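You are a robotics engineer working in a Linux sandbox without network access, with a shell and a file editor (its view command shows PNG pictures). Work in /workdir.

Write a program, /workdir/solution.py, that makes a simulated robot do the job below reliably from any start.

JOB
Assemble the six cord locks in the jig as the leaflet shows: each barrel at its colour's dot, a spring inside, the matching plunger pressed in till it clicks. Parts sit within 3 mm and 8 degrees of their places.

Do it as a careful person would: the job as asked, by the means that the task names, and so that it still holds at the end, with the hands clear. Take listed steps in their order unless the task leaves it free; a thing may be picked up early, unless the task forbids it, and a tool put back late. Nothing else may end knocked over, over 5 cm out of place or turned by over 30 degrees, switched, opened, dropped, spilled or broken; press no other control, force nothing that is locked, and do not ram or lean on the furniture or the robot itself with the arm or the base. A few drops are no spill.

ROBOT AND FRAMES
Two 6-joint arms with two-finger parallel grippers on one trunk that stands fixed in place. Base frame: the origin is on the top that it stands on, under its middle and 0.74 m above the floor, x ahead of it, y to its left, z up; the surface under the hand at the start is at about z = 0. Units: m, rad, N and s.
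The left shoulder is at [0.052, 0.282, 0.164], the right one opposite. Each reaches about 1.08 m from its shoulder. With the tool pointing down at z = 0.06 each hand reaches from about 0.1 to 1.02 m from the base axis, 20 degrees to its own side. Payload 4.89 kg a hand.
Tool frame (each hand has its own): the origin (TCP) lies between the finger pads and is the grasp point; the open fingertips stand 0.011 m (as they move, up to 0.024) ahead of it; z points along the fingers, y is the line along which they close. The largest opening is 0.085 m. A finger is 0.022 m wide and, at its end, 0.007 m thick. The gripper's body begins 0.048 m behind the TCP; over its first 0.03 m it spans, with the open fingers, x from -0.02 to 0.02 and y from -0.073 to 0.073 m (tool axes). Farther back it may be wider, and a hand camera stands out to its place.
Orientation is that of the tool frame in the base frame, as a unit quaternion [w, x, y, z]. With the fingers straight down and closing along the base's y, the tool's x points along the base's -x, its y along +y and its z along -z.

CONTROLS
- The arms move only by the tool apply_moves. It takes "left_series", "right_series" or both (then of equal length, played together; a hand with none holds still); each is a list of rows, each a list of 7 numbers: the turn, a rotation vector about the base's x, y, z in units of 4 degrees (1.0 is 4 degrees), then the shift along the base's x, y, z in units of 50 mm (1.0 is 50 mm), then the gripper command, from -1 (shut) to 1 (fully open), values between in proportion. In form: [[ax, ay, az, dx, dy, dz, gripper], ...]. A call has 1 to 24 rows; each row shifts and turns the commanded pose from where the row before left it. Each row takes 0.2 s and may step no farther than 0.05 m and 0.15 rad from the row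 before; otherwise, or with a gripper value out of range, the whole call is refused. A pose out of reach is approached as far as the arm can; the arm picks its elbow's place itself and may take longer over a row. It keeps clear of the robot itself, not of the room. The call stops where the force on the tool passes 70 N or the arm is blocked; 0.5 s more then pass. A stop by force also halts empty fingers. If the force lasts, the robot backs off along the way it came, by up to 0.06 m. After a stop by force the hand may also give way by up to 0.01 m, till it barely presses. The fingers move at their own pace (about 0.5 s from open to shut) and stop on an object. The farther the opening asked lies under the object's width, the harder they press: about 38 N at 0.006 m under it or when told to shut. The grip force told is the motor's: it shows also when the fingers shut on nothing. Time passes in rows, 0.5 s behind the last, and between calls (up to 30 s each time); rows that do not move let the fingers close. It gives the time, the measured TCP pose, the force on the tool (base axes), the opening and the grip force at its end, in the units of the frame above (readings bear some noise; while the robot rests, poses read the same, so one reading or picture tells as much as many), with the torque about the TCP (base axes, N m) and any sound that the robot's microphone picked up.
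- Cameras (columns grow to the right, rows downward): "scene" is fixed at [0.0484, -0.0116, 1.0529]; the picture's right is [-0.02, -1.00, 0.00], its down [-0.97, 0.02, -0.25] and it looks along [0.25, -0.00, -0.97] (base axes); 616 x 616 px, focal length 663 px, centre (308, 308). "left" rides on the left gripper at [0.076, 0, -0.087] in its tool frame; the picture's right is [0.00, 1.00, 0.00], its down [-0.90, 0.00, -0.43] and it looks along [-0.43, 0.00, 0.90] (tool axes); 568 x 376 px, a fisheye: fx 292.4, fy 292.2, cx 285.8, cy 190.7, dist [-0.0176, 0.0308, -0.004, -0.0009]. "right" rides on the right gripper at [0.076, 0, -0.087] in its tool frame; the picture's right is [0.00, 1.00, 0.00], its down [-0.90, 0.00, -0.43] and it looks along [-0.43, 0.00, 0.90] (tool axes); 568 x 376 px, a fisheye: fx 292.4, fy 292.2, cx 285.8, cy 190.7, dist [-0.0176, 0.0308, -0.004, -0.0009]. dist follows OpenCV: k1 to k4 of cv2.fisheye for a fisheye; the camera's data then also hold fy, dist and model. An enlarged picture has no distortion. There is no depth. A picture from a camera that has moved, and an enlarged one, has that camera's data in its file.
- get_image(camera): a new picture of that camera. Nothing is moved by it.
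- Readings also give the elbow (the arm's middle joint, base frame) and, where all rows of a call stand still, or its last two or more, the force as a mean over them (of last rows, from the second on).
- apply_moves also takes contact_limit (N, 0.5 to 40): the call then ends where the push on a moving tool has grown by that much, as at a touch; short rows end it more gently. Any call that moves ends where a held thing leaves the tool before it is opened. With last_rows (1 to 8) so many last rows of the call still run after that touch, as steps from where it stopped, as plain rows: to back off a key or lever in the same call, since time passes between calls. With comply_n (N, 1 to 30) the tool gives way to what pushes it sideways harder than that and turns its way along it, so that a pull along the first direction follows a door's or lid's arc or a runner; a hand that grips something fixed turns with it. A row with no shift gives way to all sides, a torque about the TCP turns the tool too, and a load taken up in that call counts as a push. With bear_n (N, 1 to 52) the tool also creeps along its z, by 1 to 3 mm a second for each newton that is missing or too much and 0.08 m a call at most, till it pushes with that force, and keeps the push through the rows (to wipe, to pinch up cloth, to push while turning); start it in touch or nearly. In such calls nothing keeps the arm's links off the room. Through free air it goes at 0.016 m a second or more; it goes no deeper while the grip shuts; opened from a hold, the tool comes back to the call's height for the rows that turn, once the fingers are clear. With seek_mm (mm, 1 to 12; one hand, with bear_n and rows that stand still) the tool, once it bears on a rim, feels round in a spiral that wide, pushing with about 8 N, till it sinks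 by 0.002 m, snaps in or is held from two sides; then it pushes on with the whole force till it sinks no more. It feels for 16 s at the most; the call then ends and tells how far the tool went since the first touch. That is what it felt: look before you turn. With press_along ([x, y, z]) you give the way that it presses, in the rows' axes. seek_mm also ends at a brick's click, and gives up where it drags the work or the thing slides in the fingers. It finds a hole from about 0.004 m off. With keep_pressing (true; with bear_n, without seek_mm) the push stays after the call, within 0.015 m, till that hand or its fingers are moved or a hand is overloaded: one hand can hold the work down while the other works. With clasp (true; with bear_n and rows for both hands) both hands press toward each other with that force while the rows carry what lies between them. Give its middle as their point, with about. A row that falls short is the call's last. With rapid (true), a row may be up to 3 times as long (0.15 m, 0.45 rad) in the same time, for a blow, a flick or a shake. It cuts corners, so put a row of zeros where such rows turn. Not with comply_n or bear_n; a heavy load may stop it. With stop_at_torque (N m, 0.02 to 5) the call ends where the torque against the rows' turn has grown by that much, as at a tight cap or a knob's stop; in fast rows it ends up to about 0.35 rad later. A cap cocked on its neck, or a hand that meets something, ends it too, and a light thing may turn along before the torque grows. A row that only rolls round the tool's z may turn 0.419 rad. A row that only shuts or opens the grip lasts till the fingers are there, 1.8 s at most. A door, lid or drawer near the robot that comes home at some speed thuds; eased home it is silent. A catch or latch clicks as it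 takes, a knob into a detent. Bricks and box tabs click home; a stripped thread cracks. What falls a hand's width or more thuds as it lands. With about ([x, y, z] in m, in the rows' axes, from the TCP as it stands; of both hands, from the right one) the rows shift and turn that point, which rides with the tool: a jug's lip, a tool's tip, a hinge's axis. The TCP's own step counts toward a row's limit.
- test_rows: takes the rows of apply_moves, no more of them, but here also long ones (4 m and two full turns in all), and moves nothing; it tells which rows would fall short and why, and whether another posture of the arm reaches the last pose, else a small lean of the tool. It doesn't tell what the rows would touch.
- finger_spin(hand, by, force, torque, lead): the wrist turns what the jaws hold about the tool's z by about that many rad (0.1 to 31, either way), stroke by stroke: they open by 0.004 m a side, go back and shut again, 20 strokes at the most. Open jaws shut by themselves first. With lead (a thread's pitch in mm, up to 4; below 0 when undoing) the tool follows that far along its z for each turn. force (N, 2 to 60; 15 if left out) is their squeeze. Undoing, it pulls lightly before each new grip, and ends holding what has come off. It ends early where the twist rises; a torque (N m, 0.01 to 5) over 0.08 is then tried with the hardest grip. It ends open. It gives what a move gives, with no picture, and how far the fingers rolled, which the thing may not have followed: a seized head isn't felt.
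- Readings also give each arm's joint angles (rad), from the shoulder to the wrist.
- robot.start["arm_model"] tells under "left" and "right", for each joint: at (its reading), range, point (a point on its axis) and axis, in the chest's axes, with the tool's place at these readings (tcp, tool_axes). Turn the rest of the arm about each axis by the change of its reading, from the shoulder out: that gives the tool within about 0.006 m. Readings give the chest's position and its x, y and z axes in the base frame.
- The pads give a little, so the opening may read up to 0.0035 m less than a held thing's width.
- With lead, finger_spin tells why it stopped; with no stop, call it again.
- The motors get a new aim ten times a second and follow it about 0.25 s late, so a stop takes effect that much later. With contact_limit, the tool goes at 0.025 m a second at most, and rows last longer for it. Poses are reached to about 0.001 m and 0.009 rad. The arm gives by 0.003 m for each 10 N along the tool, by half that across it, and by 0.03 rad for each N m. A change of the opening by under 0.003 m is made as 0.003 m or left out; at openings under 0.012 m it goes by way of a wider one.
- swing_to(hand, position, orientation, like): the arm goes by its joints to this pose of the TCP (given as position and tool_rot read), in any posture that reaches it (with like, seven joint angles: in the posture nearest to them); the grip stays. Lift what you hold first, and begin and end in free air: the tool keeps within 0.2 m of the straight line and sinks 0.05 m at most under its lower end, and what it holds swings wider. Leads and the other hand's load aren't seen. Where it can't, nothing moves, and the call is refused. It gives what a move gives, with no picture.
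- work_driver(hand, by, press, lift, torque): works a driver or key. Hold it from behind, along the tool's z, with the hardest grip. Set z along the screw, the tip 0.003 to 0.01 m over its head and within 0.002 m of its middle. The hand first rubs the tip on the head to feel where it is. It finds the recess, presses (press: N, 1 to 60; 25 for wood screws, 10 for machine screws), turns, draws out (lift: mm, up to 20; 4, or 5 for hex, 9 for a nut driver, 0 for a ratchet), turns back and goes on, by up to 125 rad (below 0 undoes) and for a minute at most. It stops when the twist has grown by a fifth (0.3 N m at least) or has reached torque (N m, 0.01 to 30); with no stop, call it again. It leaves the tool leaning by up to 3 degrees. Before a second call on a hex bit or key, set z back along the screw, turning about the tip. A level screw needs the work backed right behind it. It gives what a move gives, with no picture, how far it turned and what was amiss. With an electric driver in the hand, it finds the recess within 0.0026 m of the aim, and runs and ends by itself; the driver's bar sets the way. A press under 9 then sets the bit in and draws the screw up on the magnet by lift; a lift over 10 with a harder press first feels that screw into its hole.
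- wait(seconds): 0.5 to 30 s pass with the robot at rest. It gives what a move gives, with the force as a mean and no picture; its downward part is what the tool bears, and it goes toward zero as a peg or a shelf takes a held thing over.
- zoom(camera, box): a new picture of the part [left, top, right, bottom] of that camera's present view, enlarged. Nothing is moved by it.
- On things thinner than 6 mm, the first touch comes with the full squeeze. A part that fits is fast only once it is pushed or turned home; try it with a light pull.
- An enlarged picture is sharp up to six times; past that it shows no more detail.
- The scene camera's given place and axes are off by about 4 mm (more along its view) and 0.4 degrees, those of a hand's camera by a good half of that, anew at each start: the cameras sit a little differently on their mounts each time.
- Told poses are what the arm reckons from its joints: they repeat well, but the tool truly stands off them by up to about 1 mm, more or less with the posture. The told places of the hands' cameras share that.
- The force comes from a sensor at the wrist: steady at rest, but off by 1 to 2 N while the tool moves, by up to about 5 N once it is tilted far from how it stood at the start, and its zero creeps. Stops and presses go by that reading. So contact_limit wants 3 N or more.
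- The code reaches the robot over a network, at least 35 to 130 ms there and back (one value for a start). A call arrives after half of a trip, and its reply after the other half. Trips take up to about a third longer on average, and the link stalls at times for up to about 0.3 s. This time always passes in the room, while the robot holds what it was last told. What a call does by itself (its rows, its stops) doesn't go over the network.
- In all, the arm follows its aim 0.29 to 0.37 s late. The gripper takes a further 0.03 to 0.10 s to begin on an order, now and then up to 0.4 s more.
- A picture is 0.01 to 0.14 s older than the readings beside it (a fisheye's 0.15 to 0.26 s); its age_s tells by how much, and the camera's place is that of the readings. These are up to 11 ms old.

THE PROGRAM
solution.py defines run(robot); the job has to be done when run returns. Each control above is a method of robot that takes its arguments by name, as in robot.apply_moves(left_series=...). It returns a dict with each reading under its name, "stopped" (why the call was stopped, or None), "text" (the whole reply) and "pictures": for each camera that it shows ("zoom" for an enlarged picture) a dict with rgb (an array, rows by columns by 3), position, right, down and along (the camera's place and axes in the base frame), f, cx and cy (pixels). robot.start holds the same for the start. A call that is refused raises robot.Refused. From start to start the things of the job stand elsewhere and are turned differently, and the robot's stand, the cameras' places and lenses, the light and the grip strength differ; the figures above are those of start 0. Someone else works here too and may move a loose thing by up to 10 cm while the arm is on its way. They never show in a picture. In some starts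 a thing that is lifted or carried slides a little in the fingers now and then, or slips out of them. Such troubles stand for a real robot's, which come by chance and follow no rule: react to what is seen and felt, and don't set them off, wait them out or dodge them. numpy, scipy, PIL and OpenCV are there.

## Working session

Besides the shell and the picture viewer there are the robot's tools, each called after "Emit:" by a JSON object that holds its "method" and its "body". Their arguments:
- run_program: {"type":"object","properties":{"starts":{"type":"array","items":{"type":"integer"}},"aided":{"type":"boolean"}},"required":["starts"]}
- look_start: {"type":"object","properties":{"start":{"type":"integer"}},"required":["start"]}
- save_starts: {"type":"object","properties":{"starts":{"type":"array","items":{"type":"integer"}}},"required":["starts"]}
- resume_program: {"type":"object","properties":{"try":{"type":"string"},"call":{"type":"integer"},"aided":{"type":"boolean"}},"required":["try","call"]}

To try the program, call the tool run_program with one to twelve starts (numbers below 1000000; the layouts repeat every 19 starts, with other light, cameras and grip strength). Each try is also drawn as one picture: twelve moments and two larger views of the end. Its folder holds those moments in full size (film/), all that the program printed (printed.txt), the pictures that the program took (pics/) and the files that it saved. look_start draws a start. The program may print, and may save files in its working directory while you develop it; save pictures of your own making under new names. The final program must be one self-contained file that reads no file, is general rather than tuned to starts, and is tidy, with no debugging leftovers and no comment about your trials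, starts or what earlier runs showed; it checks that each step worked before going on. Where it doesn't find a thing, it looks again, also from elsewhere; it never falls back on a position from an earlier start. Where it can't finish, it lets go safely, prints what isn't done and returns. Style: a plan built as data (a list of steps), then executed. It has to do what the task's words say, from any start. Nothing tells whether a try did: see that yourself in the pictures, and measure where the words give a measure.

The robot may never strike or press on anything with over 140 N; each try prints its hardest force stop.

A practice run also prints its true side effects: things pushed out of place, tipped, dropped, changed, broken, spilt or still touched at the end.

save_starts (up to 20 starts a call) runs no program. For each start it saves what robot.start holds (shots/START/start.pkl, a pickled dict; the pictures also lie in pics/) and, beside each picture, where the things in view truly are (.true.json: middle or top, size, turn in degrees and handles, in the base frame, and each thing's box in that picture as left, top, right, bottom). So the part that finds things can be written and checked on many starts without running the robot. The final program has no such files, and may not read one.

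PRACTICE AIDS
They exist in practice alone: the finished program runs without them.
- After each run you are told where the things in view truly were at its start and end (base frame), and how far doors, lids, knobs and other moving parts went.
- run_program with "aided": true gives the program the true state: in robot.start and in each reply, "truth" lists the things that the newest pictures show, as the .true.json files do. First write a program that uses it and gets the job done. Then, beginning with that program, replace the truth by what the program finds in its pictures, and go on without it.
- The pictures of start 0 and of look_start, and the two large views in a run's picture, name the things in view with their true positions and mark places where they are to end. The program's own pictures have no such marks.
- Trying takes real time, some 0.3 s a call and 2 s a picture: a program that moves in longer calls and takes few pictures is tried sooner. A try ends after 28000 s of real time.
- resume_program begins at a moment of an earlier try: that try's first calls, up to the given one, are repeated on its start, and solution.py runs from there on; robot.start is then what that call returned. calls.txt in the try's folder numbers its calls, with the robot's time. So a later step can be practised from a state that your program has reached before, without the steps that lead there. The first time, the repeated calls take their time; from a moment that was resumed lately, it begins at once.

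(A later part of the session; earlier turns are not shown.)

Emit:
{"method": "run_program", "body": {"starts": [286,289,290,291,292,293,294,295,296,297,298,299]}}

```text
start 286: the program ran to its end; ended at 706 s after 535 calls; force stops 0; side effects: none; picture: runs/068_start286/film.png
truly, at the start (base frame, m): red barrel middle [0.23, 0.21, 0.018], turned -103.0 degrees; small spring middle [0.233, 0.035, 0.008], turned 88.0 degrees; red barrel middle [0.204, 0.268, 0.018], turned -125.0 degrees; small spring middle [0.118, -0.009, 0.008], turned -45.0 degrees; blue barrel middle [0.172, 0.184, 0.018], turned -108.0 degrees; small spring middle [0.237, -0.031, 0.008], turned 109.0 degrees; blue barrel middle [0.246, 0.252, 0.018], turned -91.0 degrees; small spring middle [0.242, 0.067, 0.008], turned 47.0 degrees; yellow barrel middle [0.188, 0.226, 0.018], turned -117.0 degrees; yellow barrel middle [0.214, 0.168, 0.018], turned -100.0 degrees; small spring middle [0.148, -0.149, 0.008], turned 70.0 degrees; red plunger middle [0.181, -0.276, 0.017], turned -105.0 degrees; red plunger middle [0.319, -0.506, 0.007], turned 137.0 degrees; blue plunger middle [0.193, -0.233, 0.017], turned -105.0 degrees; blue plunger middle [0.36, -0.222, 0.007], turned -58.0 degrees; yellow plunger middle [0.17, -0.32, 0.017], turned -105.0 degrees
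truly, at the end (base frame, m): red barrel middle [0.295, 0.083, 0.026], turned 91.0 degrees; red barrel middle [0.295, 0.038, 0.026], turned 90.0 degrees; blue barrel middle [0.295, -0.008, 0.026], turned -91.0 degrees; blue barrel middle [0.295, -0.052, 0.026], turned -90.0 degrees; yellow barrel middle [0.295, -0.143, 0.026], turned -91.0 degrees; yellow barrel middle [0.295, -0.097, 0.026], turned -91.0 degrees; red plunger middle [0.295, 0.038, 0.042], turned -91.0 degrees; red plunger middle [0.295, 0.083, 0.042], turned -91.0 degrees; blue plunger middle [0.295, -0.052, 0.042], turned -91.0 degrees; blue plunger middle [0.295, -0.008, 0.042], turned -91.0 degrees; yellow plunger middle [0.295, -0.143, 0.042], turned -89.0 degrees; yellow plunger middle [0.295, -0.097, 0.042], turned 88.0 degrees
All six cord locks are assembled.

start 289: the program ran to its end; ended at 845 s after 619 calls; force stops 0; side effects: none; picture: runs/068_start289/film.png
truly, at the start (base frame, m): red barrel middle [0.318, 0.35, 0.018], turned -70.0 degrees; small spring middle [0.178, 0.148, 0.008], turned 68.0 degrees; red barrel middle [0.264, 0.385, 0.018], turned -92.0 degrees; small spring middle [0.193, 0.066, 0.008], turned -178.0 degrees; blue barrel middle [0.283, 0.297, 0.018], turned -75.0 degrees; small spring middle [0.153, 0.073, 0.008], turned -117.0 degrees; blue barrel middle [0.308, 0.394, 0.018], turned -58.0 degrees; small spring middle [0.169, -0.008, 0.008], turned 81.0 degrees; yellow barrel middle [0.273, 0.341, 0.018], turned -84.0 degrees; small spring middle [0.297, 0.03, 0.008], turned 2.0 degrees; yellow barrel middle [0.327, 0.306, 0.018], turned -67.0 degrees; small spring middle [0.197, -0.001, 0.008], turned 176.0 degrees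; red plunger middle [0.213, -0.11, 0.007], turned -105.0 degrees; red plunger middle [0.393, -0.297, 0.007], turned -46.0 degrees; blue plunger middle [0.312, -0.175, 0.017], turned -90.0 degrees; blue plunger middle [0.357, -0.22, 0.017], turned -90.0 degrees
truly, at the end (base frame, m): red barrel middle [0.345, 0.182, 0.026], turned -87.0 degrees; red barrel middle [0.345, 0.137, 0.026], turned -92.0 degrees; blue barrel middle [0.345, 0.093, 0.026], turned -90.0 degrees; blue barrel middle [0.345, 0.048, 0.026], turned 90.0 degrees; yellow barrel middle [0.345, 0.003, 0.026], turned -90.0 degrees; yellow barrel middle [0.345, -0.042, 0.026], turned -90.0 degrees; red plunger middle [0.345, 0.137, 0.042], turned 89.0 degrees; red plunger middle [0.345, 0.182, 0.042], turned 93.0 degrees; blue plunger middle [0.345, 0.093, 0.042], turned -91.0 degrees; blue plunger middle [0.345, 0.048, 0.042], turned -91.0 degrees; yellow plunger middle [0.345, -0.042, 0.042], turned -91.0 degrees; yellow plunger middle [0.345, 0.003, 0.042], turned -90.0 degrees
All six cord locks are assembled.

start 290: the program ran to its end; ended at 874 s after 619 calls; force stops 0; side effects: none; picture: runs/068_start290/film.png
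truly, at the start (base frame, m): red barrel middle [0.327, 0.355, 0.018], turned -65.0 degrees; small spring middle [0.1, 0.123, 0.008], turned 100.0 degrees; red barrel middle [0.271, 0.385, 0.018], turned -87.0 degrees; small spring middle [0.164, 0.168, 0.008], turned 105.0 degrees; blue barrel middle [0.297, 0.299, 0.018], turned -70.0 degrees; small spring middle [0.122, 0.155, 0.008], turned 11.0 degrees; blue barrel middle [0.314, 0.398, 0.018], turned -53.0 degrees; yellow barrel middle [0.284, 0.342, 0.018], turned -79.0 degrees; yellow barrel middle [0.34, 0.312, 0.018], turned -62.0 degrees; red plunger middle [0.18, -0.159, 0.007], turned -164.0 degrees; red plunger middle [0.307, -0.315, 0.017], turned -90.0 degrees; blue plunger middle [0.403, -0.041, 0.007], turned -121.0 degrees; blue plunger middle [0.378, -0.193, 0.007], turned -172.0 degrees; yellow plunger middle [0.262, -0.315, 0.017], turned -90.0 degrees; yellow plunger middle [0.339, -0.111, 0.007], turned 41.0 degrees; leaflet middle [0.535, 0.077, 0.133], turned -89.0 degrees
truly, at the end (base frame, m): red barrel middle [0.295, 0.133, 0.026], turned -87.0 degrees; red barrel middle [0.295, 0.088, 0.026], turned -91.0 degrees; blue barrel middle [0.295, 0.043, 0.026], turned -88.0 degrees; blue barrel middle [0.295, -0.002, 0.026], turned 92.0 degrees; yellow barrel middle [0.295, -0.047, 0.026], turned -93.0 degrees; yellow barrel middle [0.295, -0.093, 0.026], turned 89.0 degrees; red plunger middle [0.295, 0.133, 0.042], turned 93.0 degrees; red plunger middle [0.295, 0.088, 0.042], turned -91.0 degrees; blue plunger middle [0.295, 0.043, 0.042], turned 93.0 degrees; blue plunger middle [0.295, -0.002, 0.042], turned 90.0 degrees; yellow plunger middle [0.295, -0.093, 0.042], turned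 -91.0 degrees; yellow plunger middle [0.295, -0.047, 0.042], turned 89.0 degrees
All six cord locks are assembled.

start 291: the program ran to its end; ended at 1136 s after 820 calls; force stops 0; side effects: none; picture: runs/068_start291/film.png
truly, at the start (base frame, m): red barrel middle [0.331, 0.316, 0.018], turned -88.0 degrees; red barrel middle [0.291, 0.366, 0.018], turned -110.0 degrees; small spring middle [0.189, 0.169, 0.008], turned -7.0 degrees; blue barrel middle [0.282, 0.277, 0.018], turned -93.0 degrees; small spring middle [0.142, 0.027, 0.008], turned -97.0 degrees; blue barrel middle [0.336, 0.361, 0.018], turned -76.0 degrees; small spring middle [0.132, -0.059, 0.008], turned 30.0 degrees; yellow barrel middle [0.286, 0.321, 0.018], turned -102.0 degrees; small spring middle [0.104, -0.033, 0.008], turned -137.0 degrees; yellow barrel middle [0.326, 0.272, 0.018], turned -85.0 degrees; small spring middle [0.093, -0.082, 0.008], turned 2.0 degrees; red plunger middle [0.094, -0.198, 0.007], turned 111.0 degrees; red plunger middle [0.448, -0.335, 0.007], turned -72.0 degrees; blue plunger middle [0.221, -0.17, 0.007], turned 152.0 degrees; blue plunger middle [0.307, -0.27, 0.017], turned -90.0 degrees; yellow plunger middle [0.164, -0.215, 0.007], turned -3.0 degrees
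truly, at the end (base frame, m): red barrel middle [0.295, 0.132, 0.026], turned 90.0 degrees; red barrel middle [0.295, 0.087, 0.026], turned -92.0 degrees; blue barrel middle [0.295, 0.043, 0.026], turned 87.0 degrees; blue barrel middle [0.295, -0.002, 0.026], turned -90.0 degrees; yellow barrel middle [0.295, -0.047, 0.026], turned 86.0 degrees; yellow barrel middle [0.295, -0.092, 0.026], turned -94.0 degrees; red plunger middle [0.295, 0.132, 0.042], turned 90.0 degrees; red plunger middle [0.295, 0.087, 0.042], turned 89.0 degrees; blue plunger middle [0.295, 0.043, 0.042], turned 87.0 degrees; blue plunger middle [0.295, -0.002, 0.042], turned -90.0 degrees; yellow plunger middle [0.295, -0.092, 0.042], turned -90.0 degrees; yellow plunger middle [0.295, -0.047, 0.042], turned 89.0 degrees
set the spring in seat 3: it is not in the fingers
set the spring in seat 6: the steel spring cannot be gripped where it lies
set the plunger in seat 5: the red plunger is no longer there
All six cord locks are assembled.

start 292: the program ran to its end; ended at 973 s after 692 calls; force stops 0; side effects: none; picture: runs/068_start292/film.png
truly, at the start (base frame, m): red barrel middle [0.267, 0.328, 0.018], turned -110.0 degrees; small spring middle [0.17, 0.039, 0.008], turned 63.0 degrees; red barrel middle [0.248, 0.389, 0.018], turned -132.0 degrees; small spring middle [0.169, 0.125, 0.008], turned -56.0 degrees; blue barrel middle [0.206, 0.31, 0.018], turned -115.0 degrees; blue barrel middle [0.288, 0.368, 0.018], turned -98.0 degrees; small spring middle [0.221, 0.039, 0.017], turned -90.0 degrees; yellow barrel middle [0.227, 0.349, 0.018], turned -124.0 degrees; yellow barrel middle [0.246, 0.289, 0.018], turned -107.0 degrees; small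 spring middle [0.168, -0.015, 0.008], turned -1.0 degrees; red plunger middle [0.262, -0.27, 0.017], turned -90.0 degrees; red plunger middle [0.205, -0.2, 0.007], turned 5.0 degrees; blue plunger middle [0.378, -0.118, 0.007], turned 138.0 degrees; blue plunger middle [0.378, -0.29, 0.007], turned 146.0 degrees; yellow plunger middle [0.157, -0.302, 0.007], turned 13.0 degrees; yellow plunger middle [0.354, -0.162, 0.007], turned 107.0 degrees
truly, at the end (base frame, m): red barrel middle [0.295, 0.132, 0.026], turned -88.0 degrees; red barrel middle [0.295, 0.088, 0.026], turned -91.0 degrees; blue barrel middle [0.295, 0.043, 0.026], turned 92.0 degrees; blue barrel middle [0.295, -0.002, 0.026], turned -87.0 degrees; yellow barrel middle [0.295, -0.092, 0.026], turned -93.0 degrees; yellow barrel middle [0.295, -0.047, 0.026], turned -86.0 degrees; red plunger middle [0.295, 0.088, 0.042], turned -90.0 degrees; red plunger middle [0.295, 0.132, 0.042], turned -92.0 degrees; blue plunger middle [0.295, -0.002, 0.042], turned 93.0 degrees; blue plunger middle [0.295, 0.043, 0.042], turned 92.0 degrees; yellow plunger middle [0.295, -0.092, 0.042], turned 90.0 degrees; yellow plunger middle [0.295, -0.047, 0.042], turned 92.0 degrees
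All six cord locks are assembled.

start 293: the program ran to its end; ended at 933 s after 665 calls; force stops 0; side effects: none; picture: runs/068_start293/film.png
truly, at the start (base frame, m): red barrel middle [0.259, 0.365, 0.018], turned -67.0 degrees; small spring middle [0.282, 0.228, 0.008], turned 127.0 degrees; red barrel middle [0.204, 0.397, 0.018], turned -89.0 degrees; small spring middle [0.207, 0.217, 0.008], turned -28.0 degrees; blue barrel middle [0.227, 0.31, 0.018], turned -72.0 degrees; small spring middle [0.188, 0.143, 0.008], turned -85.0 degrees; blue barrel middle [0.248, 0.408, 0.018], turned -55.0 degrees; small spring middle [0.188, 0.08, 0.008], turned 18.0 degrees; yellow barrel middle [0.215, 0.354, 0.018], turned -81.0 degrees; small spring middle [0.287, -0.068, 0.008], turned 158.0 degrees; yellow barrel middle [0.27, 0.321, 0.018], turned -64.0 degrees; small spring middle [0.256, -0.064, 0.008], turned 168.0 degrees; red plunger middle [0.312, -0.22, 0.017], turned -90.0 degrees; red plunger middle [0.484, -0.286, 0.007], turned -172.0 degrees; blue plunger middle [0.174, -0.068, 0.007], turned 167.0 degrees; blue plunger middle [0.413, -0.231, 0.007], turned -44.0 degrees
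truly, at the end (base frame, m): red barrel middle [0.345, 0.138, 0.026], turned -90.0 degrees; red barrel middle [0.345, 0.182, 0.026], turned 92.0 degrees; blue barrel middle [0.345, 0.092, 0.026], turned 88.0 degrees; blue barrel middle [0.345, 0.048, 0.026], turned 87.0 degrees; yellow barrel middle [0.345, -0.042, 0.026], turned -89.0 degrees; yellow barrel middle [0.345, 0.003, 0.026], turned 87.0 degrees; red plunger middle [0.345, 0.138, 0.042], turned -90.0 degrees; red plunger middle [0.345, 0.182, 0.042], turned 91.0 degrees; blue plunger middle [0.345, 0.048, 0.042], turned 89.0 degrees; blue plunger middle [0.345, 0.092, 0.042], turned -92.0 degrees; yellow plunger middle [0.345, -0.042, 0.042], turned 90.0 degrees; yellow plunger middle [0.345, 0.003, 0.042], turned 90.0 degrees
All six cord locks are assembled.

start 294: the program ran to its end; ended at 891 s after 644 calls; force stops 0; side effects: none; picture: runs/068_start294/film.png
truly, at the start (base frame, m): red barrel middle [0.276, 0.386, 0.018], turned -69.0 degrees; small spring middle [0.091, 0.201, 0.008], turned -57.0 degrees; red barrel middle [0.222, 0.42, 0.018], turned -91.0 degrees; blue barrel middle [0.242, 0.332, 0.018], turned -74.0 degrees; blue barrel middle [0.266, 0.43, 0.018], turned -57.0 degrees; small spring middle [0.188, 0.063, 0.008], turned -149.0 degrees; yellow barrel middle [0.232, 0.376, 0.018], turned -83.0 degrees; yellow barrel middle [0.286, 0.343, 0.018], turned -66.0 degrees; red plunger middle [0.15, -0.218, 0.017], turned -90.0 degrees; red plunger middle [0.392, -0.132, 0.007], turned 46.0 degrees; blue plunger middle [0.167, -0.129, 0.007], turned 82.0 degrees; blue plunger middle [0.264, -0.206, 0.007], turned 145.0 degrees; yellow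 plunger middle [0.15, -0.263, 0.017], turned -90.0 degrees; yellow plunger middle [0.331, -0.038, 0.007], turned 141.0 degrees; leaflet middle [0.468, 0.165, 0.133], turned -92.0 degrees; spring holder middle [0.145, 0.07, 0.007], turned -90.0 degrees
truly, at the end (base frame, m): red barrel middle [0.245, 0.137, 0.026], turned -91.0 degrees; red barrel middle [0.245, 0.182, 0.026], turned -92.0 degrees; blue barrel middle [0.245, 0.093, 0.026], turned -90.0 degrees; blue barrel middle [0.245, 0.048, 0.026], turned -88.0 degrees; yellow barrel middle [0.245, 0.003, 0.026], turned 91.0 degrees; yellow barrel middle [0.245, -0.042, 0.026], turned -90.0 degrees; red plunger middle [0.245, 0.137, 0.042], turned -89.0 degrees; red plunger middle [0.245, 0.182, 0.042], turned -93.0 degrees; blue plunger middle [0.245, 0.093, 0.042], turned -88.0 degrees; blue plunger middle [0.245, 0.048, 0.042], turned 92.0 degrees; yellow plunger middle [0.245, -0.042, 0.042], turned -91.0 degrees; yellow plunger middle [0.245, 0.003, 0.042], turned 92.0 degrees
set the barrel in seat 6: the red barrel is no longer there
All six cord locks are assembled.

start 295: the program ran to its end; ended at 743 s after 557 calls; force stops 0; side effects: none; picture: runs/068_start295/film.png
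truly, at the start (base frame, m): red barrel middle [0.278, 0.257, 0.018], turned -83.0 degrees; small spring middle [0.214, 0.136, 0.008], turned 92.0 degrees; red barrel middle [0.234, 0.303, 0.018], turned -105.0 degrees; blue barrel middle [0.232, 0.213, 0.018], turned -88.0 degrees; small spring middle [0.254, -0.179, 0.008], turned 108.0 degrees; blue barrel middle [0.279, 0.302, 0.018], turned -71.0 degrees; yellow barrel middle [0.233, 0.258, 0.018], turned -97.0 degrees; small spring middle [0.233, -0.234, 0.008], turned 64.0 degrees; yellow barrel middle [0.277, 0.212, 0.018], turned -80.0 degrees; red plunger middle [0.217, -0.374, 0.017], turned -85.0 degrees; red plunger middle [0.265, -0.415, 0.017], turned -85.0 degrees; blue plunger middle [0.367, -0.175, 0.007], turned -14.0 degrees; blue plunger middle [0.262, -0.37, 0.017], turned -85.0 degrees; yellow plunger middle [0.22, -0.419, 0.017], turned -85.0 degrees; yellow plunger middle [0.384, -0.349, 0.007], turned 73.0 degrees; leaflet middle [0.517, -0.083, 0.133], turned -87.0 degrees
truly, at the end (base frame, m): red barrel middle [0.295, 0.032, 0.026], turned -89.0 degrees; red barrel middle [0.295, -0.013, 0.026], turned -90.0 degrees; blue barrel middle [0.295, -0.103, 0.026], turned -90.0 degrees; blue barrel middle [0.295, -0.058, 0.026], turned -92.0 degrees; yellow barrel middle [0.295, -0.147, 0.026], turned -93.0 degrees; yellow barrel middle [0.295, -0.192, 0.026], turned -89.0 degrees; red plunger middle [0.295, 0.032, 0.042], turned 90.0 degrees; red plunger middle [0.295, -0.013, 0.042], turned -89.0 degrees; blue plunger middle [0.295, -0.058, 0.042], turned 90.0 degrees; blue plunger middle [0.295, -0.103, 0.042], turned -91.0 degrees; yellow plunger middle [0.295, -0.192, 0.042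], turned -91.0 degrees; yellow plunger middle [0.295, -0.147, 0.042], turned 91.0 degrees
All six cord locks are assembled.

start 296: the program ran to its end; ended at 875 s after 620 calls; force stops 0; side effects: none; picture: runs/068_start296/film.png
truly, at the start (base frame, m): red barrel middle [0.251, 0.304, 0.018], turned -94.0 degrees; small spring middle [0.245, 0.06, 0.008], turned 66.0 degrees; small spring middle [0.233, 0.006, 0.008], turned 78.0 degrees; blue barrel middle [0.198, 0.269, 0.018], turned -99.0 degrees; blue barrel middle [0.26, 0.348, 0.018], turned -82.0 degrees; yellow barrel middle [0.207, 0.313, 0.018], turned -108.0 degrees; small spring middle [0.228, -0.15, 0.008], turned 53.0 degrees; yellow barrel middle [0.242, 0.26, 0.018], turned -91.0 degrees; red plunger middle [0.173, -0.261, 0.017], turned -90.0 degrees; red plunger middle [0.247, -0.382, 0.007], turned 28.0 degrees; blue plunger middle [0.286, -0.268, 0.007], turned -88.0 degrees; blue plunger middle [0.218, -0.261, 0.017], turned -90.0 degrees; yellow plunger middle [0.173, -0.306, 0.017], turned -90.0 degrees; yellow plunger middle [0.339, -0.212, 0.007], turned -44.0 degrees; leaflet middle [0.542, 0.073, 0.133], turned -97.0 degrees
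truly, at the end (base frame, m): red barrel middle [0.295, 0.083, 0.026], turned 89.0 degrees; red barrel middle [0.295, 0.038, 0.026], turned 91.0 degrees; blue barrel middle [0.295, -0.052, 0.026], turned -91.0 degrees; blue barrel middle [0.295, -0.007, 0.026], turned 89.0 degrees; yellow barrel middle [0.295, -0.142, 0.026], turned 90.0 degrees; yellow barrel middle [0.295, -0.098, 0.026], turned -93.0 degrees; red plunger middle [0.295, 0.038, 0.042], turned -90.0 degrees; red plunger middle [0.295, 0.083, 0.042], turned 90.0 degrees; blue plunger middle [0.295, -0.007, 0.042], turned 89.0 degrees; blue plunger middle [0.295, -0.052, 0.042], turned -89.0 degrees; yellow plunger middle [0.295, -0.142, 0.042], turned -90.0 degrees; yellow plunger middle [0.295, -0.098, 0.042], turned -91.0 degrees
set the plunger in seat 6: the fingers met something 2 mm too early
All six cord locks are assembled.

start 297: the program ran to its end; ended at 886 s after 637 calls; force stops 0; side effects: none; picture: runs/068_start297/film.png
truly, at the start (base frame, m): red barrel middle [0.268, 0.324, 0.018], turned -83.0 degrees; small spring middle [0.177, 0.158, 0.008], turned 32.0 degrees; red barrel middle [0.223, 0.369, 0.018], turned -105.0 degrees; small spring middle [0.183, 0.089, 0.008], turned 138.0 degrees; blue barrel middle [0.222, 0.28, 0.018], turned -88.0 degrees; small spring middle [0.093, 0.0, 0.008], turned -70.0 degrees; blue barrel middle [0.268, 0.369, 0.018], turned -71.0 degrees; small spring middle [0.188, -0.009, 0.008], turned 12.0 degrees; yellow barrel middle [0.223, 0.325, 0.018], turned -97.0 degrees; small spring middle [0.152, -0.142, 0.008], turned -60.0 degrees; yellow barrel middle [0.267, 0.279, 0.018], turned -80.0 degrees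; small spring middle [0.278, -0.022, 0.008], turned 164.0 degrees; red plunger middle [0.117, -0.243, 0.017], turned -119.0 degrees; red plunger middle [0.325, -0.398, 0.007], turned 164.0 degrees; blue plunger middle [0.311, -0.063, 0.007], turned 112.0 degrees; blue plunger middle [0.25, -0.321, 0.007], turned -151.0 degrees
truly, at the end (base frame, m): red barrel middle [0.245, 0.088, 0.026], turned 90.0 degrees; red barrel middle [0.245, 0.132, 0.026], turned 90.0 degrees; blue barrel middle [0.245, -0.002, 0.026], turned 89.0 degrees; blue barrel middle [0.245, 0.043, 0.026], turned 87.0 degrees; yellow barrel middle [0.245, -0.092, 0.026], turned 89.0 degrees; yellow barrel middle [0.245, -0.048, 0.026], turned -93.0 degrees; red plunger middle [0.245, 0.088, 0.042], turned 91.0 degrees; red plunger middle [0.245, 0.132, 0.042], turned -90.0 degrees; blue plunger middle [0.245, 0.043, 0.042], turned 87.0 degrees; blue plunger middle [0.245, -0.002, 0.042], turned -90.0 degrees; yellow plunger middle [0.245, -0.092, 0.042], turned -89.0 degrees; yellow plunger middle [0.245, -0.048, 0.042], turned -93.0 degrees
All six cord locks are assembled.

start 298: the program ran to its end; ended at 842 s after 620 calls; force stops 0; side effects: none; picture: runs/068_start298/film.png
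truly, at the start (base frame, m): red barrel middle [0.273, 0.236, 0.018], turned -112.0 degrees; small spring middle [0.224, 0.114, 0.008], turned 53.0 degrees; red barrel middle [0.257, 0.297, 0.018], turned -134.0 degrees; small spring middle [0.415, 0.069, 0.008], turned -161.0 degrees; blue barrel middle [0.212, 0.22, 0.018], turned -117.0 degrees; blue barrel middle [0.296, 0.274, 0.018], turned -100.0 degrees; yellow barrel middle [0.234, 0.258, 0.018], turned -126.0 degrees; yellow barrel middle [0.251, 0.197, 0.018], turned -109.0 degrees; small spring middle [0.287, -0.198, 0.008], turned -149.0 degrees; red plunger middle [0.525, -0.386, 0.007], turned 66.0 degrees; blue plunger middle [0.269, -0.24, 0.007], turned -151.0 degrees; blue plunger middle [0.336, -0.35, 0.007], turned 139.0 degrees; yellow plunger middle [0.406, -0.303, 0.007], turned 168.0 degrees; yellow plunger middle [0.342, -0.234, 0.007], turned 1.0 degrees; leaflet middle [0.586, -0.1, 0.133], turned -100.0 degrees
truly, at the end (base frame, m): red barrel middle [0.345, 0.038, 0.026], turned 90.0 degrees; red barrel middle [0.345, 0.083, 0.026], turned -93.0 degrees; blue barrel middle [0.345, -0.007, 0.026], turned -87.0 degrees; blue barrel middle [0.345, -0.052, 0.026], turned 93.0 degrees; yellow barrel middle [0.345, -0.097, 0.026], turned -89.0 degrees; yellow barrel middle [0.345, -0.142, 0.026], turned 92.0 degrees; red plunger middle [0.345, 0.038, 0.042], turned -89.0 degrees; red plunger middle [0.345, 0.083, 0.042], turned 88.0 degrees; blue plunger middle [0.345, -0.007, 0.042], turned 91.0 degrees; blue plunger middle [0.345, -0.052, 0.042], turned 92.0 degrees; yellow plunger middle [0.345, -0.142, 0.042], turned 90.0 degrees; yellow plunger middle [0.345, -0.097, 0.042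], turned 90.0 degrees
All six cord locks are assembled.

start 299: the program ran to its end; ended at 957 s after 708 calls; force stops 0; side effects: none; picture: runs/068_start299/film.png
truly, at the start (base frame, m): red barrel middle [0.25, 0.383, 0.018], turned -106.0 degrees; small spring middle [0.212, 0.179, 0.017], turned -89.0 degrees; red barrel middle [0.228, 0.443, 0.018], turned -128.0 degrees; small spring middle [0.114, 0.213, 0.008], turned 38.0 degrees; blue barrel middle [0.191, 0.361, 0.018], turned -111.0 degrees; small spring middle [0.148, -0.016, 0.008], turned -90.0 degrees; blue barrel middle [0.269, 0.424, 0.018], turned -94.0 degrees; small spring middle [0.119, 0.055, 0.008], turned 112.0 degrees; yellow barrel middle [0.209, 0.402, 0.018], turned -120.0 degrees; small spring middle [0.167, 0.062, 0.008], turned -49.0 degrees; yellow barrel middle [0.231, 0.342, 0.018], turned -103.0 degrees; small spring middle [0.109, -0.012, 0.008], turned 70.0 degrees; red plunger middle [0.108, -0.125, 0.007], turned 129.0 degrees; red plunger middle [0.307, -0.265, 0.017], turned -90.0 degrees; blue plunger middle [0.239, -0.073, 0.007], turned 131.0 degrees; blue plunger middle [0.394, -0.069, 0.007], turned 145.0 degrees
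truly, at the end (base frame, m): red barrel middle [0.295, 0.137, 0.026], turned -90.0 degrees; red barrel middle [0.295, 0.182, 0.026], turned 90.0 degrees; blue barrel middle [0.295, 0.093, 0.026], turned 88.0 degrees; blue barrel middle [0.295, 0.048, 0.026], turned -91.0 degrees; yellow barrel middle [0.295, 0.003, 0.026], turned 89.0 degrees; yellow barrel middle [0.295, -0.043, 0.026], turned -91.0 degrees; red plunger middle [0.295, 0.182, 0.042], turned -93.0 degrees; red plunger middle [0.295, 0.137, 0.042], turned -91.0 degrees; blue plunger middle [0.295, 0.093, 0.042], turned 88.0 degrees; blue plunger middle [0.295, 0.048, 0.042], turned 90.0 degrees; yellow plunger middle [0.295, 0.003, 0.042], turned 89.0 degrees; yellow plunger middle [0.295, -0.043, 0.042], turned 89.0 degrees
All six cord locks are assembled.
```

View /workdir/runs/068_start291/film.png

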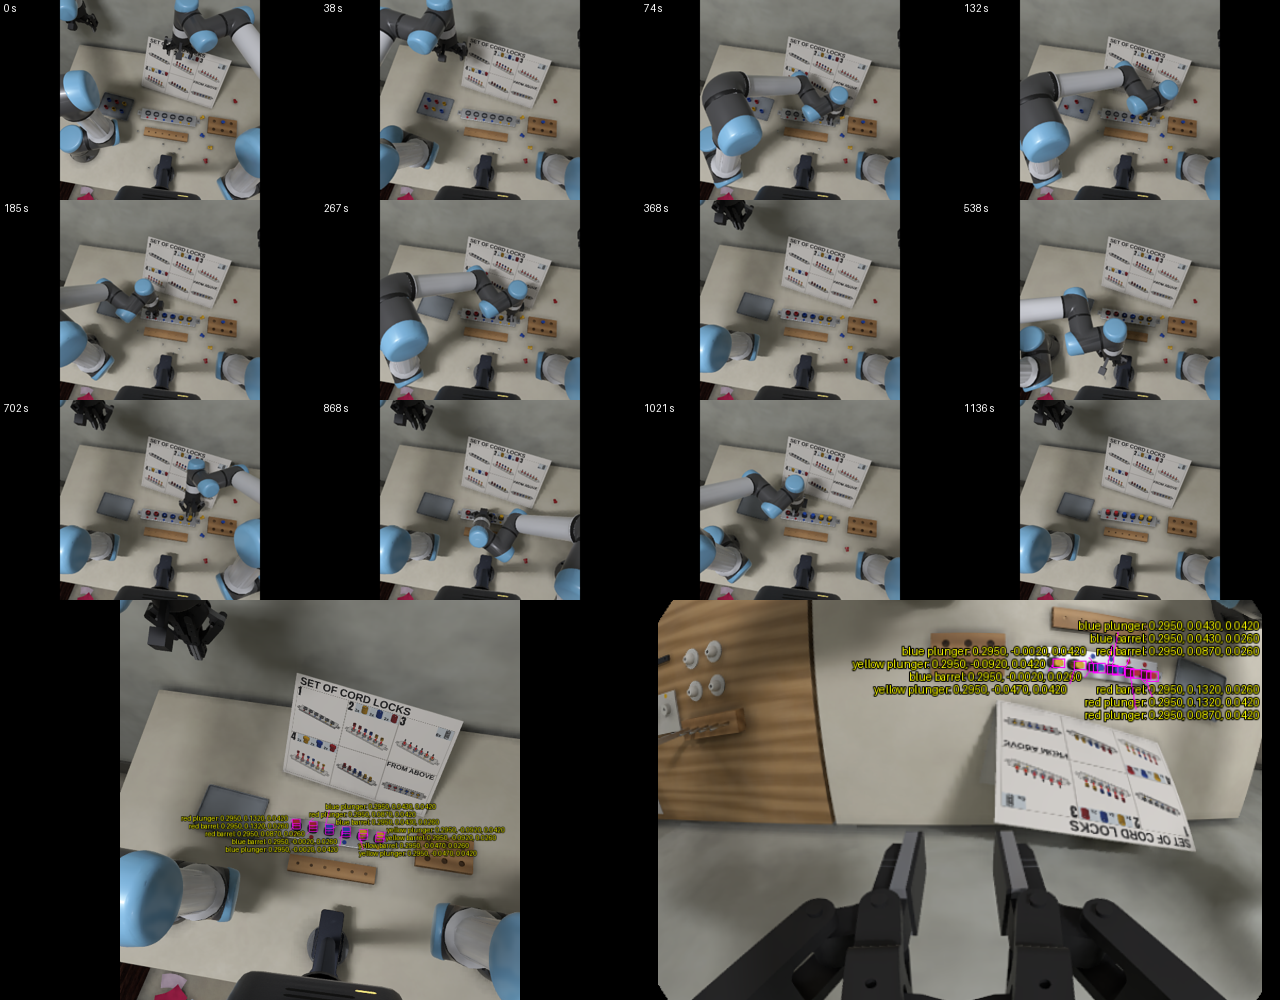

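```bash
cd /workdir; md5sum solution.py final_v5.py; grep -n "open(\|pickle\|truth\|start [0-9]\|trial" solution.py; grep -n "#" solution.py | grep -v "\-\-\-\-" | cut -c1-150 | head -60; sed -n 1,32p solution.py
```

```text
d5f369b47a9f6cf7aebe651b2613c976  solution.py
d5f369b47a9f6cf7aebe651b2613c976  final_v5.py
357:        self.trail = []         # the poses of its last route
360:        self.adrift = False     # after a push, the commanded pose is not known till the next free move
392:                # The robot takes three decimals; what is rounded off goes into the next row.
595:            # Blur makes a whole outline seem a little wider or narrower; that says nothing of its distance.
657:    rests: list         # the ways in which it can rest on a flat top
658:    racked: float       # the height of its middle in its tray or rack
659:    seated: float       # and in the jig
660:    handle: tuple       # the stretch of its axis that the pads should hold
661:    drops: tuple        # how far above its seat it may be let go
662:    mouth: float        # the height of the rim that it goes through
869:        self.barred = {name: deque(maxlen=4) for name in SIDE}      # joint angles that an arm did not get to
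1149:    # Seen from low down, a slight error of height would pass for a large shift.
1357:            # The pads roll the part till it lies square between them.  A spring has no top or side of its own.
1364:        # An oval that is gripped by its narrow sides may twist, and a standing one need not be.
1470:        # A barrel that is pushed home slides a little between the pads, which must not come to bear on its ring.
1478:            # A part that stands on its head is tipped so far that it settles on its side.
1545:        self.failed = []            # tool poses at which a grasp went wrong
1546:        self.empty = []             # places where a part seemed to be and was not
1547:        self.given_up = Counter()   # parts that a whole search did not find
1550:    # -- moving and looking
1617:    # -- finding things
1757:    # -- handling parts
1887:    # -- the steps of the plan
1960:            seat.holds, seat.cocked = KINDS[:2], True       # till a look shows that it stands well
1970:            # A seated part cannot give way to the first pad that meets it, so the jaws close in small steps.
2044:        except Exception as trouble:    # whatever went wrong, the hand is made safe before the next attempt
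"""Assembles six cord locks in their jig: barrels, then springs, then plungers.

The hand cameras survey the table.  Each part is then looked at closely, gripped
in a way that suits both its place and its seat, measured in the fingers, set in
by feel and checked.  Units are m, rad and N; poses are 4x4 matrices.
"""
from collections import Counter, deque
from collections.abc import Callable
from contextlib import suppress
from dataclasses import dataclass, field, replace
from functools import lru_cache, partial
from itertools import combinations, product

import cv2
import numpy as np
from scipy.ndimage import binary_fill_holes, map_coordinates
from scipy.spatial.transform import Rotation

MM = 1e-3
DEG = np.pi / 180
X, Y, Z = np.eye(3)


class Trouble(Exception):
    """A step went wrong in a way that a new attempt may mend."""


# ---------------------------------------------------------------- geometry

def turn(vector):
    return Rotation.from_rotvec(vector).as_matrix()
grep: warning: stray \ before -
grep: warning: stray \ before -
grep: warning: stray \ before -
```

Emit:
{"method": "run_program", "body": {"starts": [300,301,302,303,304,306,307]}}

```text
start 300: the program ran to its end; ended at 1124 s after 764 calls; force stops 0; side effects: none; picture: runs/069_start300/film.png
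truly, at the start (base frame, m): red barrel middle [0.396, 0.375, 0.018], turned -87.0 degrees; red barrel middle [0.355, 0.424, 0.018], turned -109.0 degrees; small spring middle [0.136, 0.009, 0.008], turned -89.0 degrees; blue barrel middle [0.348, 0.334, 0.018], turned -92.0 degrees; small spring middle [0.294, 0.135, 0.008], turned -37.0 degrees; blue barrel middle [0.4, 0.42, 0.018], turned -75.0 degrees; yellow barrel middle [0.351, 0.379, 0.018], turned -101.0 degrees; small spring middle [0.18, -0.061, 0.008], turned -161.0 degrees; yellow barrel middle [0.393, 0.33, 0.018], turned -84.0 degrees; red plunger middle [0.259, -0.231, 0.017], turned -98.0 degrees; red plunger middle [0.518, -0.207, 0.007], turned -112.0 degrees; blue plunger middle [0.322, -0.092, 0.008], turned 76.0 degrees; blue plunger middle [0.454, -0.214, 0.007], turned 164.0 degrees; yellow plunger middle [0.253, -0.275, 0.017], turned -98.0 degrees; yellow plunger middle [0.403, -0.047, 0.007], turned 120.0 degrees; leaflet middle [0.59, 0.121, 0.133], turned -92.0 degrees
truly, at the end (base frame, m): red barrel middle [0.345, 0.182, 0.026], turned 89.0 degrees; red barrel middle [0.345, 0.137, 0.026], turned 90.0 degrees; blue barrel middle [0.345, 0.093, 0.026], turned 87.0 degrees; blue barrel middle [0.345, 0.048, 0.026], turned -91.0 degrees; yellow barrel middle [0.345, -0.043, 0.026], turned 90.0 degrees; yellow barrel middle [0.345, 0.002, 0.026], turned -92.0 degrees; red plunger middle [0.345, 0.137, 0.042], turned -91.0 degrees; red plunger middle [0.345, 0.182, 0.042], turned -91.0 degrees; blue plunger middle [0.345, 0.093, 0.042], turned 88.0 degrees; blue plunger middle [0.345, 0.048, 0.042], turned 89.0 degrees; yellow plunger middle [0.345, -0.043, 0.042], turned -91.0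 degrees; yellow plunger middle [0.345, 0.002, 0.042], turned 87.0 degrees
set the plunger in seat 2: it does not sit in its seat
set the plunger in seat 2: the yellow plunger cannot be gripped where it lies
set the plunger in seat 3: the blue plunger cannot be gripped where it lies
All six cord locks are assembled.

start 301: the program ran to its end; ended at 877 s after 647 calls; force stops 0; side effects: none; picture: runs/069_start301/film.png
truly, at the start (base frame, m): red barrel middle [0.339, 0.281, 0.018], turned -53.0 degrees; red barrel middle [0.278, 0.299, 0.018], turned -75.0 degrees; small spring middle [0.176, 0.108, 0.008], turned -155.0 degrees; blue barrel middle [0.321, 0.22, 0.018], turned -58.0 degrees; small spring middle [0.393, -0.036, 0.008], turned 105.0 degrees; blue barrel middle [0.317, 0.32, 0.018], turned -41.0 degrees; small spring middle [0.272, -0.178, 0.008], turned -28.0 degrees; yellow barrel middle [0.299, 0.259, 0.018], turned -67.0 degrees; small spring middle [0.224, -0.199, 0.008], turned 44.0 degrees; yellow barrel middle [0.36, 0.241, 0.018], turned -50.0 degrees; small spring middle [0.204, -0.141, 0.008], turned -106.0 degrees; red plunger middle [0.249, -0.386, 0.007], turned -53.0 degrees; red plunger middle [0.402, -0.438, 0.007], turned 23.0 degrees; blue plunger middle [0.306, -0.262, 0.017], turned -113.0 degrees; blue plunger middle [0.492, -0.347, 0.007], turned -36.0 degrees; yellow plunger middle [0.367, -0.458, 0.007], turned -97.0 degrees
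truly, at the end (base frame, m): red barrel middle [0.345, 0.037, 0.026], turned -93.0 degrees; red barrel middle [0.345, 0.083, 0.026], turned -87.0 degrees; blue barrel middle [0.345, -0.052, 0.026], turned 90.0 degrees; blue barrel middle [0.345, -0.007, 0.026], turned -90.0 degrees; yellow barrel middle [0.345, -0.097, 0.026], turned -86.0 degrees; yellow barrel middle [0.345, -0.142, 0.026], turned -86.0 degrees; red plunger middle [0.345, 0.037, 0.042], turned -92.0 degrees; red plunger middle [0.345, 0.083, 0.042], turned 90.0 degrees; blue plunger middle [0.345, -0.052, 0.042], turned -90.0 degrees; blue plunger middle [0.345, -0.007, 0.042], turned -89.0 degrees; yellow plunger middle [0.345, -0.142, 0.042], turned 90.0 degrees; yellow plunger middle [0.345, -0.097, 0.042], turned -90.0 degrees
All six cord locks are assembled.

start 302: the program ran to its end; ended at 802 s after 595 calls; force stops 0; side effects: none; picture: runs/069_start302/film.png
truly, at the start (base frame, m): red barrel middle [0.267, 0.322, 0.018], turned -82.0 degrees; small spring middle [0.101, 0.177, 0.008], turned 6.0 degrees; red barrel middle [0.222, 0.367, 0.018], turned -104.0 degrees; small spring middle [0.129, 0.159, 0.008], turned -42.0 degrees; blue barrel middle [0.222, 0.277, 0.018], turned -87.0 degrees; small spring middle [0.088, 0.028, 0.008], turned -59.0 degrees; blue barrel middle [0.267, 0.367, 0.018], turned -70.0 degrees; small spring middle [0.201, 0.186, 0.008], turned 102.0 degrees; yellow barrel middle [0.222, 0.322, 0.018], turned -96.0 degrees; small spring middle [0.331, 0.032, 0.008], turned 39.0 degrees; yellow barrel middle [0.267, 0.277, 0.018], turned -79.0 degrees; small spring middle [0.109, -0.016, 0.008], turned -162.0 degrees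; red plunger middle [0.202, -0.321, 0.017], turned -63.0 degrees; red plunger middle [0.262, -0.341, 0.017], turned -63.0 degrees; blue plunger middle [0.183, -0.126, 0.007], turned 76.0 degrees; blue plunger middle [0.242, -0.301, 0.017], turned -63.0 degrees
truly, at the end (base frame, m): red barrel middle [0.295, 0.132, 0.026], turned -90.0 degrees; red barrel middle [0.295, 0.088, 0.026], turned 90.0 degrees; blue barrel middle [0.295, -0.003, 0.026], turned 92.0 degrees; blue barrel middle [0.295, 0.043, 0.026], turned -89.0 degrees; yellow barrel middle [0.295, -0.093, 0.026], turned 88.0 degrees; yellow barrel middle [0.295, -0.047, 0.026], turned -88.0 degrees; red plunger middle [0.295, 0.088, 0.042], turned 90.0 degrees; red plunger middle [0.295, 0.132, 0.042], turned -91.0 degrees; blue plunger middle [0.295, 0.043, 0.042], turned 91.0 degrees; blue plunger middle [0.295, -0.003, 0.042], turned -90.0 degrees; yellow plunger middle [0.295, -0.093, 0.042], turned 90.0 degrees; yellow plunger middle [0.295, -0.047, 0.042], turned 92.0 degrees
All six cord locks are assembled.

start 303: the program ran to its end; ended at 1011 s after 686 calls; force stops 0; side effects: none; picture: runs/069_start303/film.png
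truly, at the start (base frame, m): red barrel middle [0.281, 0.386, 0.018], turned -117.0 degrees; small spring middle [0.192, 0.14, 0.008], turned 113.0 degrees; red barrel middle [0.27, 0.449, 0.018], turned -139.0 degrees; small spring middle [0.227, 0.169, 0.008], turned 161.0 degrees; blue barrel middle [0.219, 0.375, 0.018], turned -122.0 degrees; small spring middle [0.167, 0.043, 0.008], turned -64.0 degrees; blue barrel middle [0.307, 0.423, 0.018], turned -105.0 degrees; small spring middle [0.18, 0.096, 0.008], turned -140.0 degrees; yellow barrel middle [0.244, 0.412, 0.018], turned -131.0 degrees; small spring middle [0.262, -0.028, 0.017], turned -87.0 degrees; yellow barrel middle [0.256, 0.349, 0.018], turned -114.0 degrees; small spring middle [0.206, -0.068, 0.008], turned -160.0 degrees; red plunger middle [0.312, -0.22, 0.017], turned -90.0 degrees; red plunger middle [0.457, -0.249, 0.007], turned 100.0 degrees; blue plunger middle [0.225, -0.149, 0.007], turned -132.0 degrees; blue plunger middle [0.398, -0.153, 0.007], turned -179.0 degrees
truly, at the end (base frame, m): red barrel middle [0.345, 0.137, 0.026], turned -91.0 degrees; red barrel middle [0.345, 0.182, 0.026], turned 89.0 degrees; blue barrel middle [0.345, 0.093, 0.026], turned 93.0 degrees; blue barrel middle [0.345, 0.048, 0.026], turned 93.0 degrees; yellow barrel middle [0.345, 0.003, 0.026], turned -93.0 degrees; yellow barrel middle [0.345, -0.042, 0.026], turned -88.0 degrees; red plunger middle [0.345, 0.137, 0.042], turned -91.0 degrees; red plunger middle [0.345, 0.182, 0.042], turned 89.0 degrees; blue plunger middle [0.345, 0.048, 0.042], turned 90.0 degrees; blue plunger middle [0.345, 0.093, 0.042], turned 90.0 degrees; yellow plunger middle [0.345, -0.042, 0.042],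 turned 89.0 degrees; yellow plunger middle [0.345, 0.003, 0.042], turned 89.0 degrees
All six cord locks are assembled.

start 304: the program ran to its end; ended at 819 s after 629 calls; force stops 0; side effects: none; picture: runs/069_start304/film.png
truly, at the start (base frame, m): red barrel middle [0.256, 0.249, 0.018], turned -50.0 degrees; small spring middle [0.093, 0.031, 0.008], turned -34.0 degrees; red barrel middle [0.194, 0.263, 0.018], turned -72.0 degrees; small spring middle [0.127, 0.002, 0.008], turned 114.0 degrees; blue barrel middle [0.242, 0.187, 0.018], turned -55.0 degrees; small spring middle [0.127, -0.085, 0.008], turned 10.0 degrees; blue barrel middle [0.232, 0.287, 0.018], turned -38.0 degrees; small spring middle [0.129, -0.116, 0.008], turned 62.0 degrees; yellow barrel middle [0.218, 0.225, 0.018], turned -64.0 degrees; small spring middle [0.149, -0.192, 0.008], turned -96.0 degrees; yellow barrel middle [0.28, 0.211, 0.018], turned -47.0 degrees; small spring middle [0.252, -0.215, 0.008], turned -161.0 degrees; red plunger middle [0.234, -0.277, 0.007], turned 139.0 degrees; red plunger middle [0.527, -0.317, 0.007], turned 27.0 degrees; blue plunger middle [0.312, -0.275, 0.017], turned -90.0 degrees; blue plunger middle [0.357, -0.32, 0.017], turned -90.0 degrees
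truly, at the end (base frame, m): red barrel middle [0.345, 0.083, 0.026], turned -91.0 degrees; red barrel middle [0.345, 0.038, 0.026], turned -88.0 degrees; blue barrel middle [0.345, -0.007, 0.026], turned 90.0 degrees; blue barrel middle [0.345, -0.052, 0.026], turned 90.0 degrees; yellow barrel middle [0.345, -0.097, 0.026], turned 92.0 degrees; yellow barrel middle [0.345, -0.142, 0.026], turned -91.0 degrees; red plunger middle [0.345, 0.038, 0.042], turned 92.0 degrees; red plunger middle [0.345, 0.083, 0.042], turned -90.0 degrees; blue plunger middle [0.345, -0.052, 0.042], turned -90.0 degrees; blue plunger middle [0.345, -0.007, 0.042], turned -90.0 degrees; yellow plunger middle [0.345, -0.097, 0.042], turned 91.0 degrees; yellow plunger middle [0.345, -0.142, 0.042], turned 90.0 degrees
All six cord locks are assembled.

start 306: the program ran to its end; ended at 791 s after 557 calls; force stops 0; side effects: none; picture: runs/069_start306/film.png
truly, at the start (base frame, m): red barrel middle [0.258, 0.403, 0.018], turned -110.0 degrees; small spring middle [0.257, 0.276, 0.008], turned -112.0 degrees; red barrel middle [0.239, 0.463, 0.018], turned -132.0 degrees; blue barrel middle [0.198, 0.384, 0.018], turned -115.0 degrees; small spring middle [0.072, 0.084, 0.008], turned -113.0 degrees; blue barrel middle [0.279, 0.443, 0.018], turned -98.0 degrees; small spring middle [0.166, 0.043, 0.008], turned -46.0 degrees; yellow barrel middle [0.218, 0.424, 0.018], turned -124.0 degrees; small spring middle [0.134, -0.012, 0.008], turned -77.0 degrees; yellow barrel middle [0.237, 0.363, 0.018], turned -107.0 degrees; red plunger middle [0.195, -0.185, 0.017], turned -74.0 degrees; red plunger middle [0.406, -0.259, 0.007], turned -113.0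 degrees; blue plunger middle [0.182, -0.142, 0.017], turned -74.0 degrees; blue plunger middle [0.344, -0.042, 0.007], turned -109.0 degrees; yellow plunger middle [0.208, -0.228, 0.017], turned -74.0 degrees; yellow plunger middle [0.194, -0.04, 0.007], turned 0.0 degrees
truly, at the end (base frame, m): red barrel middle [0.295, 0.187, 0.026], turned -90.0 degrees; red barrel middle [0.295, 0.233, 0.026], turned 90.0 degrees; blue barrel middle [0.295, 0.142, 0.026], turned 88.0 degrees; blue barrel middle [0.295, 0.097, 0.026], turned -90.0 degrees; yellow barrel middle [0.295, 0.053, 0.026], turned 89.0 degrees; yellow barrel middle [0.295, 0.008, 0.026], turned -88.0 degrees; red plunger middle [0.295, 0.187, 0.042], turned 90.0 degrees; red plunger middle [0.295, 0.233, 0.042], turned -92.0 degrees; blue plunger middle [0.295, 0.097, 0.042], turned -92.0 degrees; blue plunger middle [0.295, 0.142, 0.042], turned 88.0 degrees; yellow plunger middle [0.295, 0.008, 0.042], turned 92.0 degrees; yellow plunger middle [0.295, 0.053, 0.042], turned 90.0 degrees
All six cord locks are assembled.

start 307: the program ran to its end; ended at 955 s after 710 calls; force stops 0; side effects: none; picture: runs/069_start307/film.png
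truly, at the start (base frame, m): red barrel middle [0.451, 0.255, 0.018], turned -87.0 degrees; red barrel middle [0.41, 0.304, 0.018], turned -109.0 degrees; small spring middle [0.155, 0.044, 0.008], turned 84.0 degrees; blue barrel middle [0.402, 0.214, 0.018], turned -92.0 degrees; small spring middle [0.268, 0.011, 0.017], turned -91.0 degrees; blue barrel middle [0.455, 0.3, 0.018], turned -75.0 degrees; small spring middle [0.203, -0.128, 0.008], turned 152.0 degrees; yellow barrel middle [0.406, 0.259, 0.018], turned -101.0 degrees; small spring middle [0.176, -0.062, 0.008], turned -164.0 degrees; yellow barrel middle [0.447, 0.21, 0.018], turned -84.0 degrees; small spring middle [0.145, -0.048, 0.008], turned -71.0 degrees; red plunger middle [0.155, -0.157, 0.007], turned -9.0 degrees; red plunger middle [0.357, -0.365, 0.017], turned -90.0 degrees; blue plunger middle [0.229, -0.184, 0.007], turned -38.0 degrees; blue plunger middle [0.396, -0.285, 0.007], turned 92.0 degrees; yellow plunger middle [0.312, -0.365, 0.017], turned -90.0 degrees
truly, at the end (base frame, m): red barrel middle [0.345, 0.083, 0.026], turned -90.0 degrees; red barrel middle [0.345, 0.038, 0.026], turned 90.0 degrees; blue barrel middle [0.345, -0.052, 0.026], turned 88.0 degrees; blue barrel middle [0.345, -0.007, 0.026], turned -92.0 degrees; yellow barrel middle [0.345, -0.097, 0.026], turned 94.0 degrees; yellow barrel middle [0.345, -0.143, 0.026], turned -90.0 degrees; red plunger middle [0.345, 0.083, 0.042], turned 90.0 degrees; red plunger middle [0.345, 0.038, 0.042], turned -91.0 degrees; blue plunger middle [0.345, -0.007, 0.042], turned 88.0 degrees; blue plunger middle [0.345, -0.052, 0.042], turned 90.0 degrees; yellow plunger middle [0.345, -0.143, 0.042],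 turned -90.0 degrees; yellow plunger middle [0.345, -0.097, 0.042], turned 91.0 degrees
set the plunger in seat 4: it is not in the fingers
All six cord locks are assembled.
```

```bash
cd /workdir; ls runs/069_start300/pics/*.png | wc -l; python3 - <<'EOF'
import glob,cv2,numpy as np
F=sorted(glob.glob('/workdir/runs/069_start300/pics/*.png'))
F=F[int(len(F)*0.50):int(len(F)*0.50)+40]
ims=[]
for f in F:
    i=cv2.resize(cv2.imread(f),(200,200),interpolation=cv2.INTER_AREA); cv2.putText(i,f.split('/')[-1][:8],(3,14),0,0.45,(255,0,255),1); ims.append(i)
while len(ims)%8: ims.append(np.zeros_like(ims[0]))
cv2.imwrite('/workdir/v/a.png',np.vstack([np.hstack(ims[k:k+8]) for k in range(0,len(ims),8)]))
EOF
md5sum solution.py final_v5.py
```

```text
128
d5f369b47a9f6cf7aebe651b2613c976  solution.py
d5f369b47a9f6cf7aebe651b2613c976  final_v5.py
```

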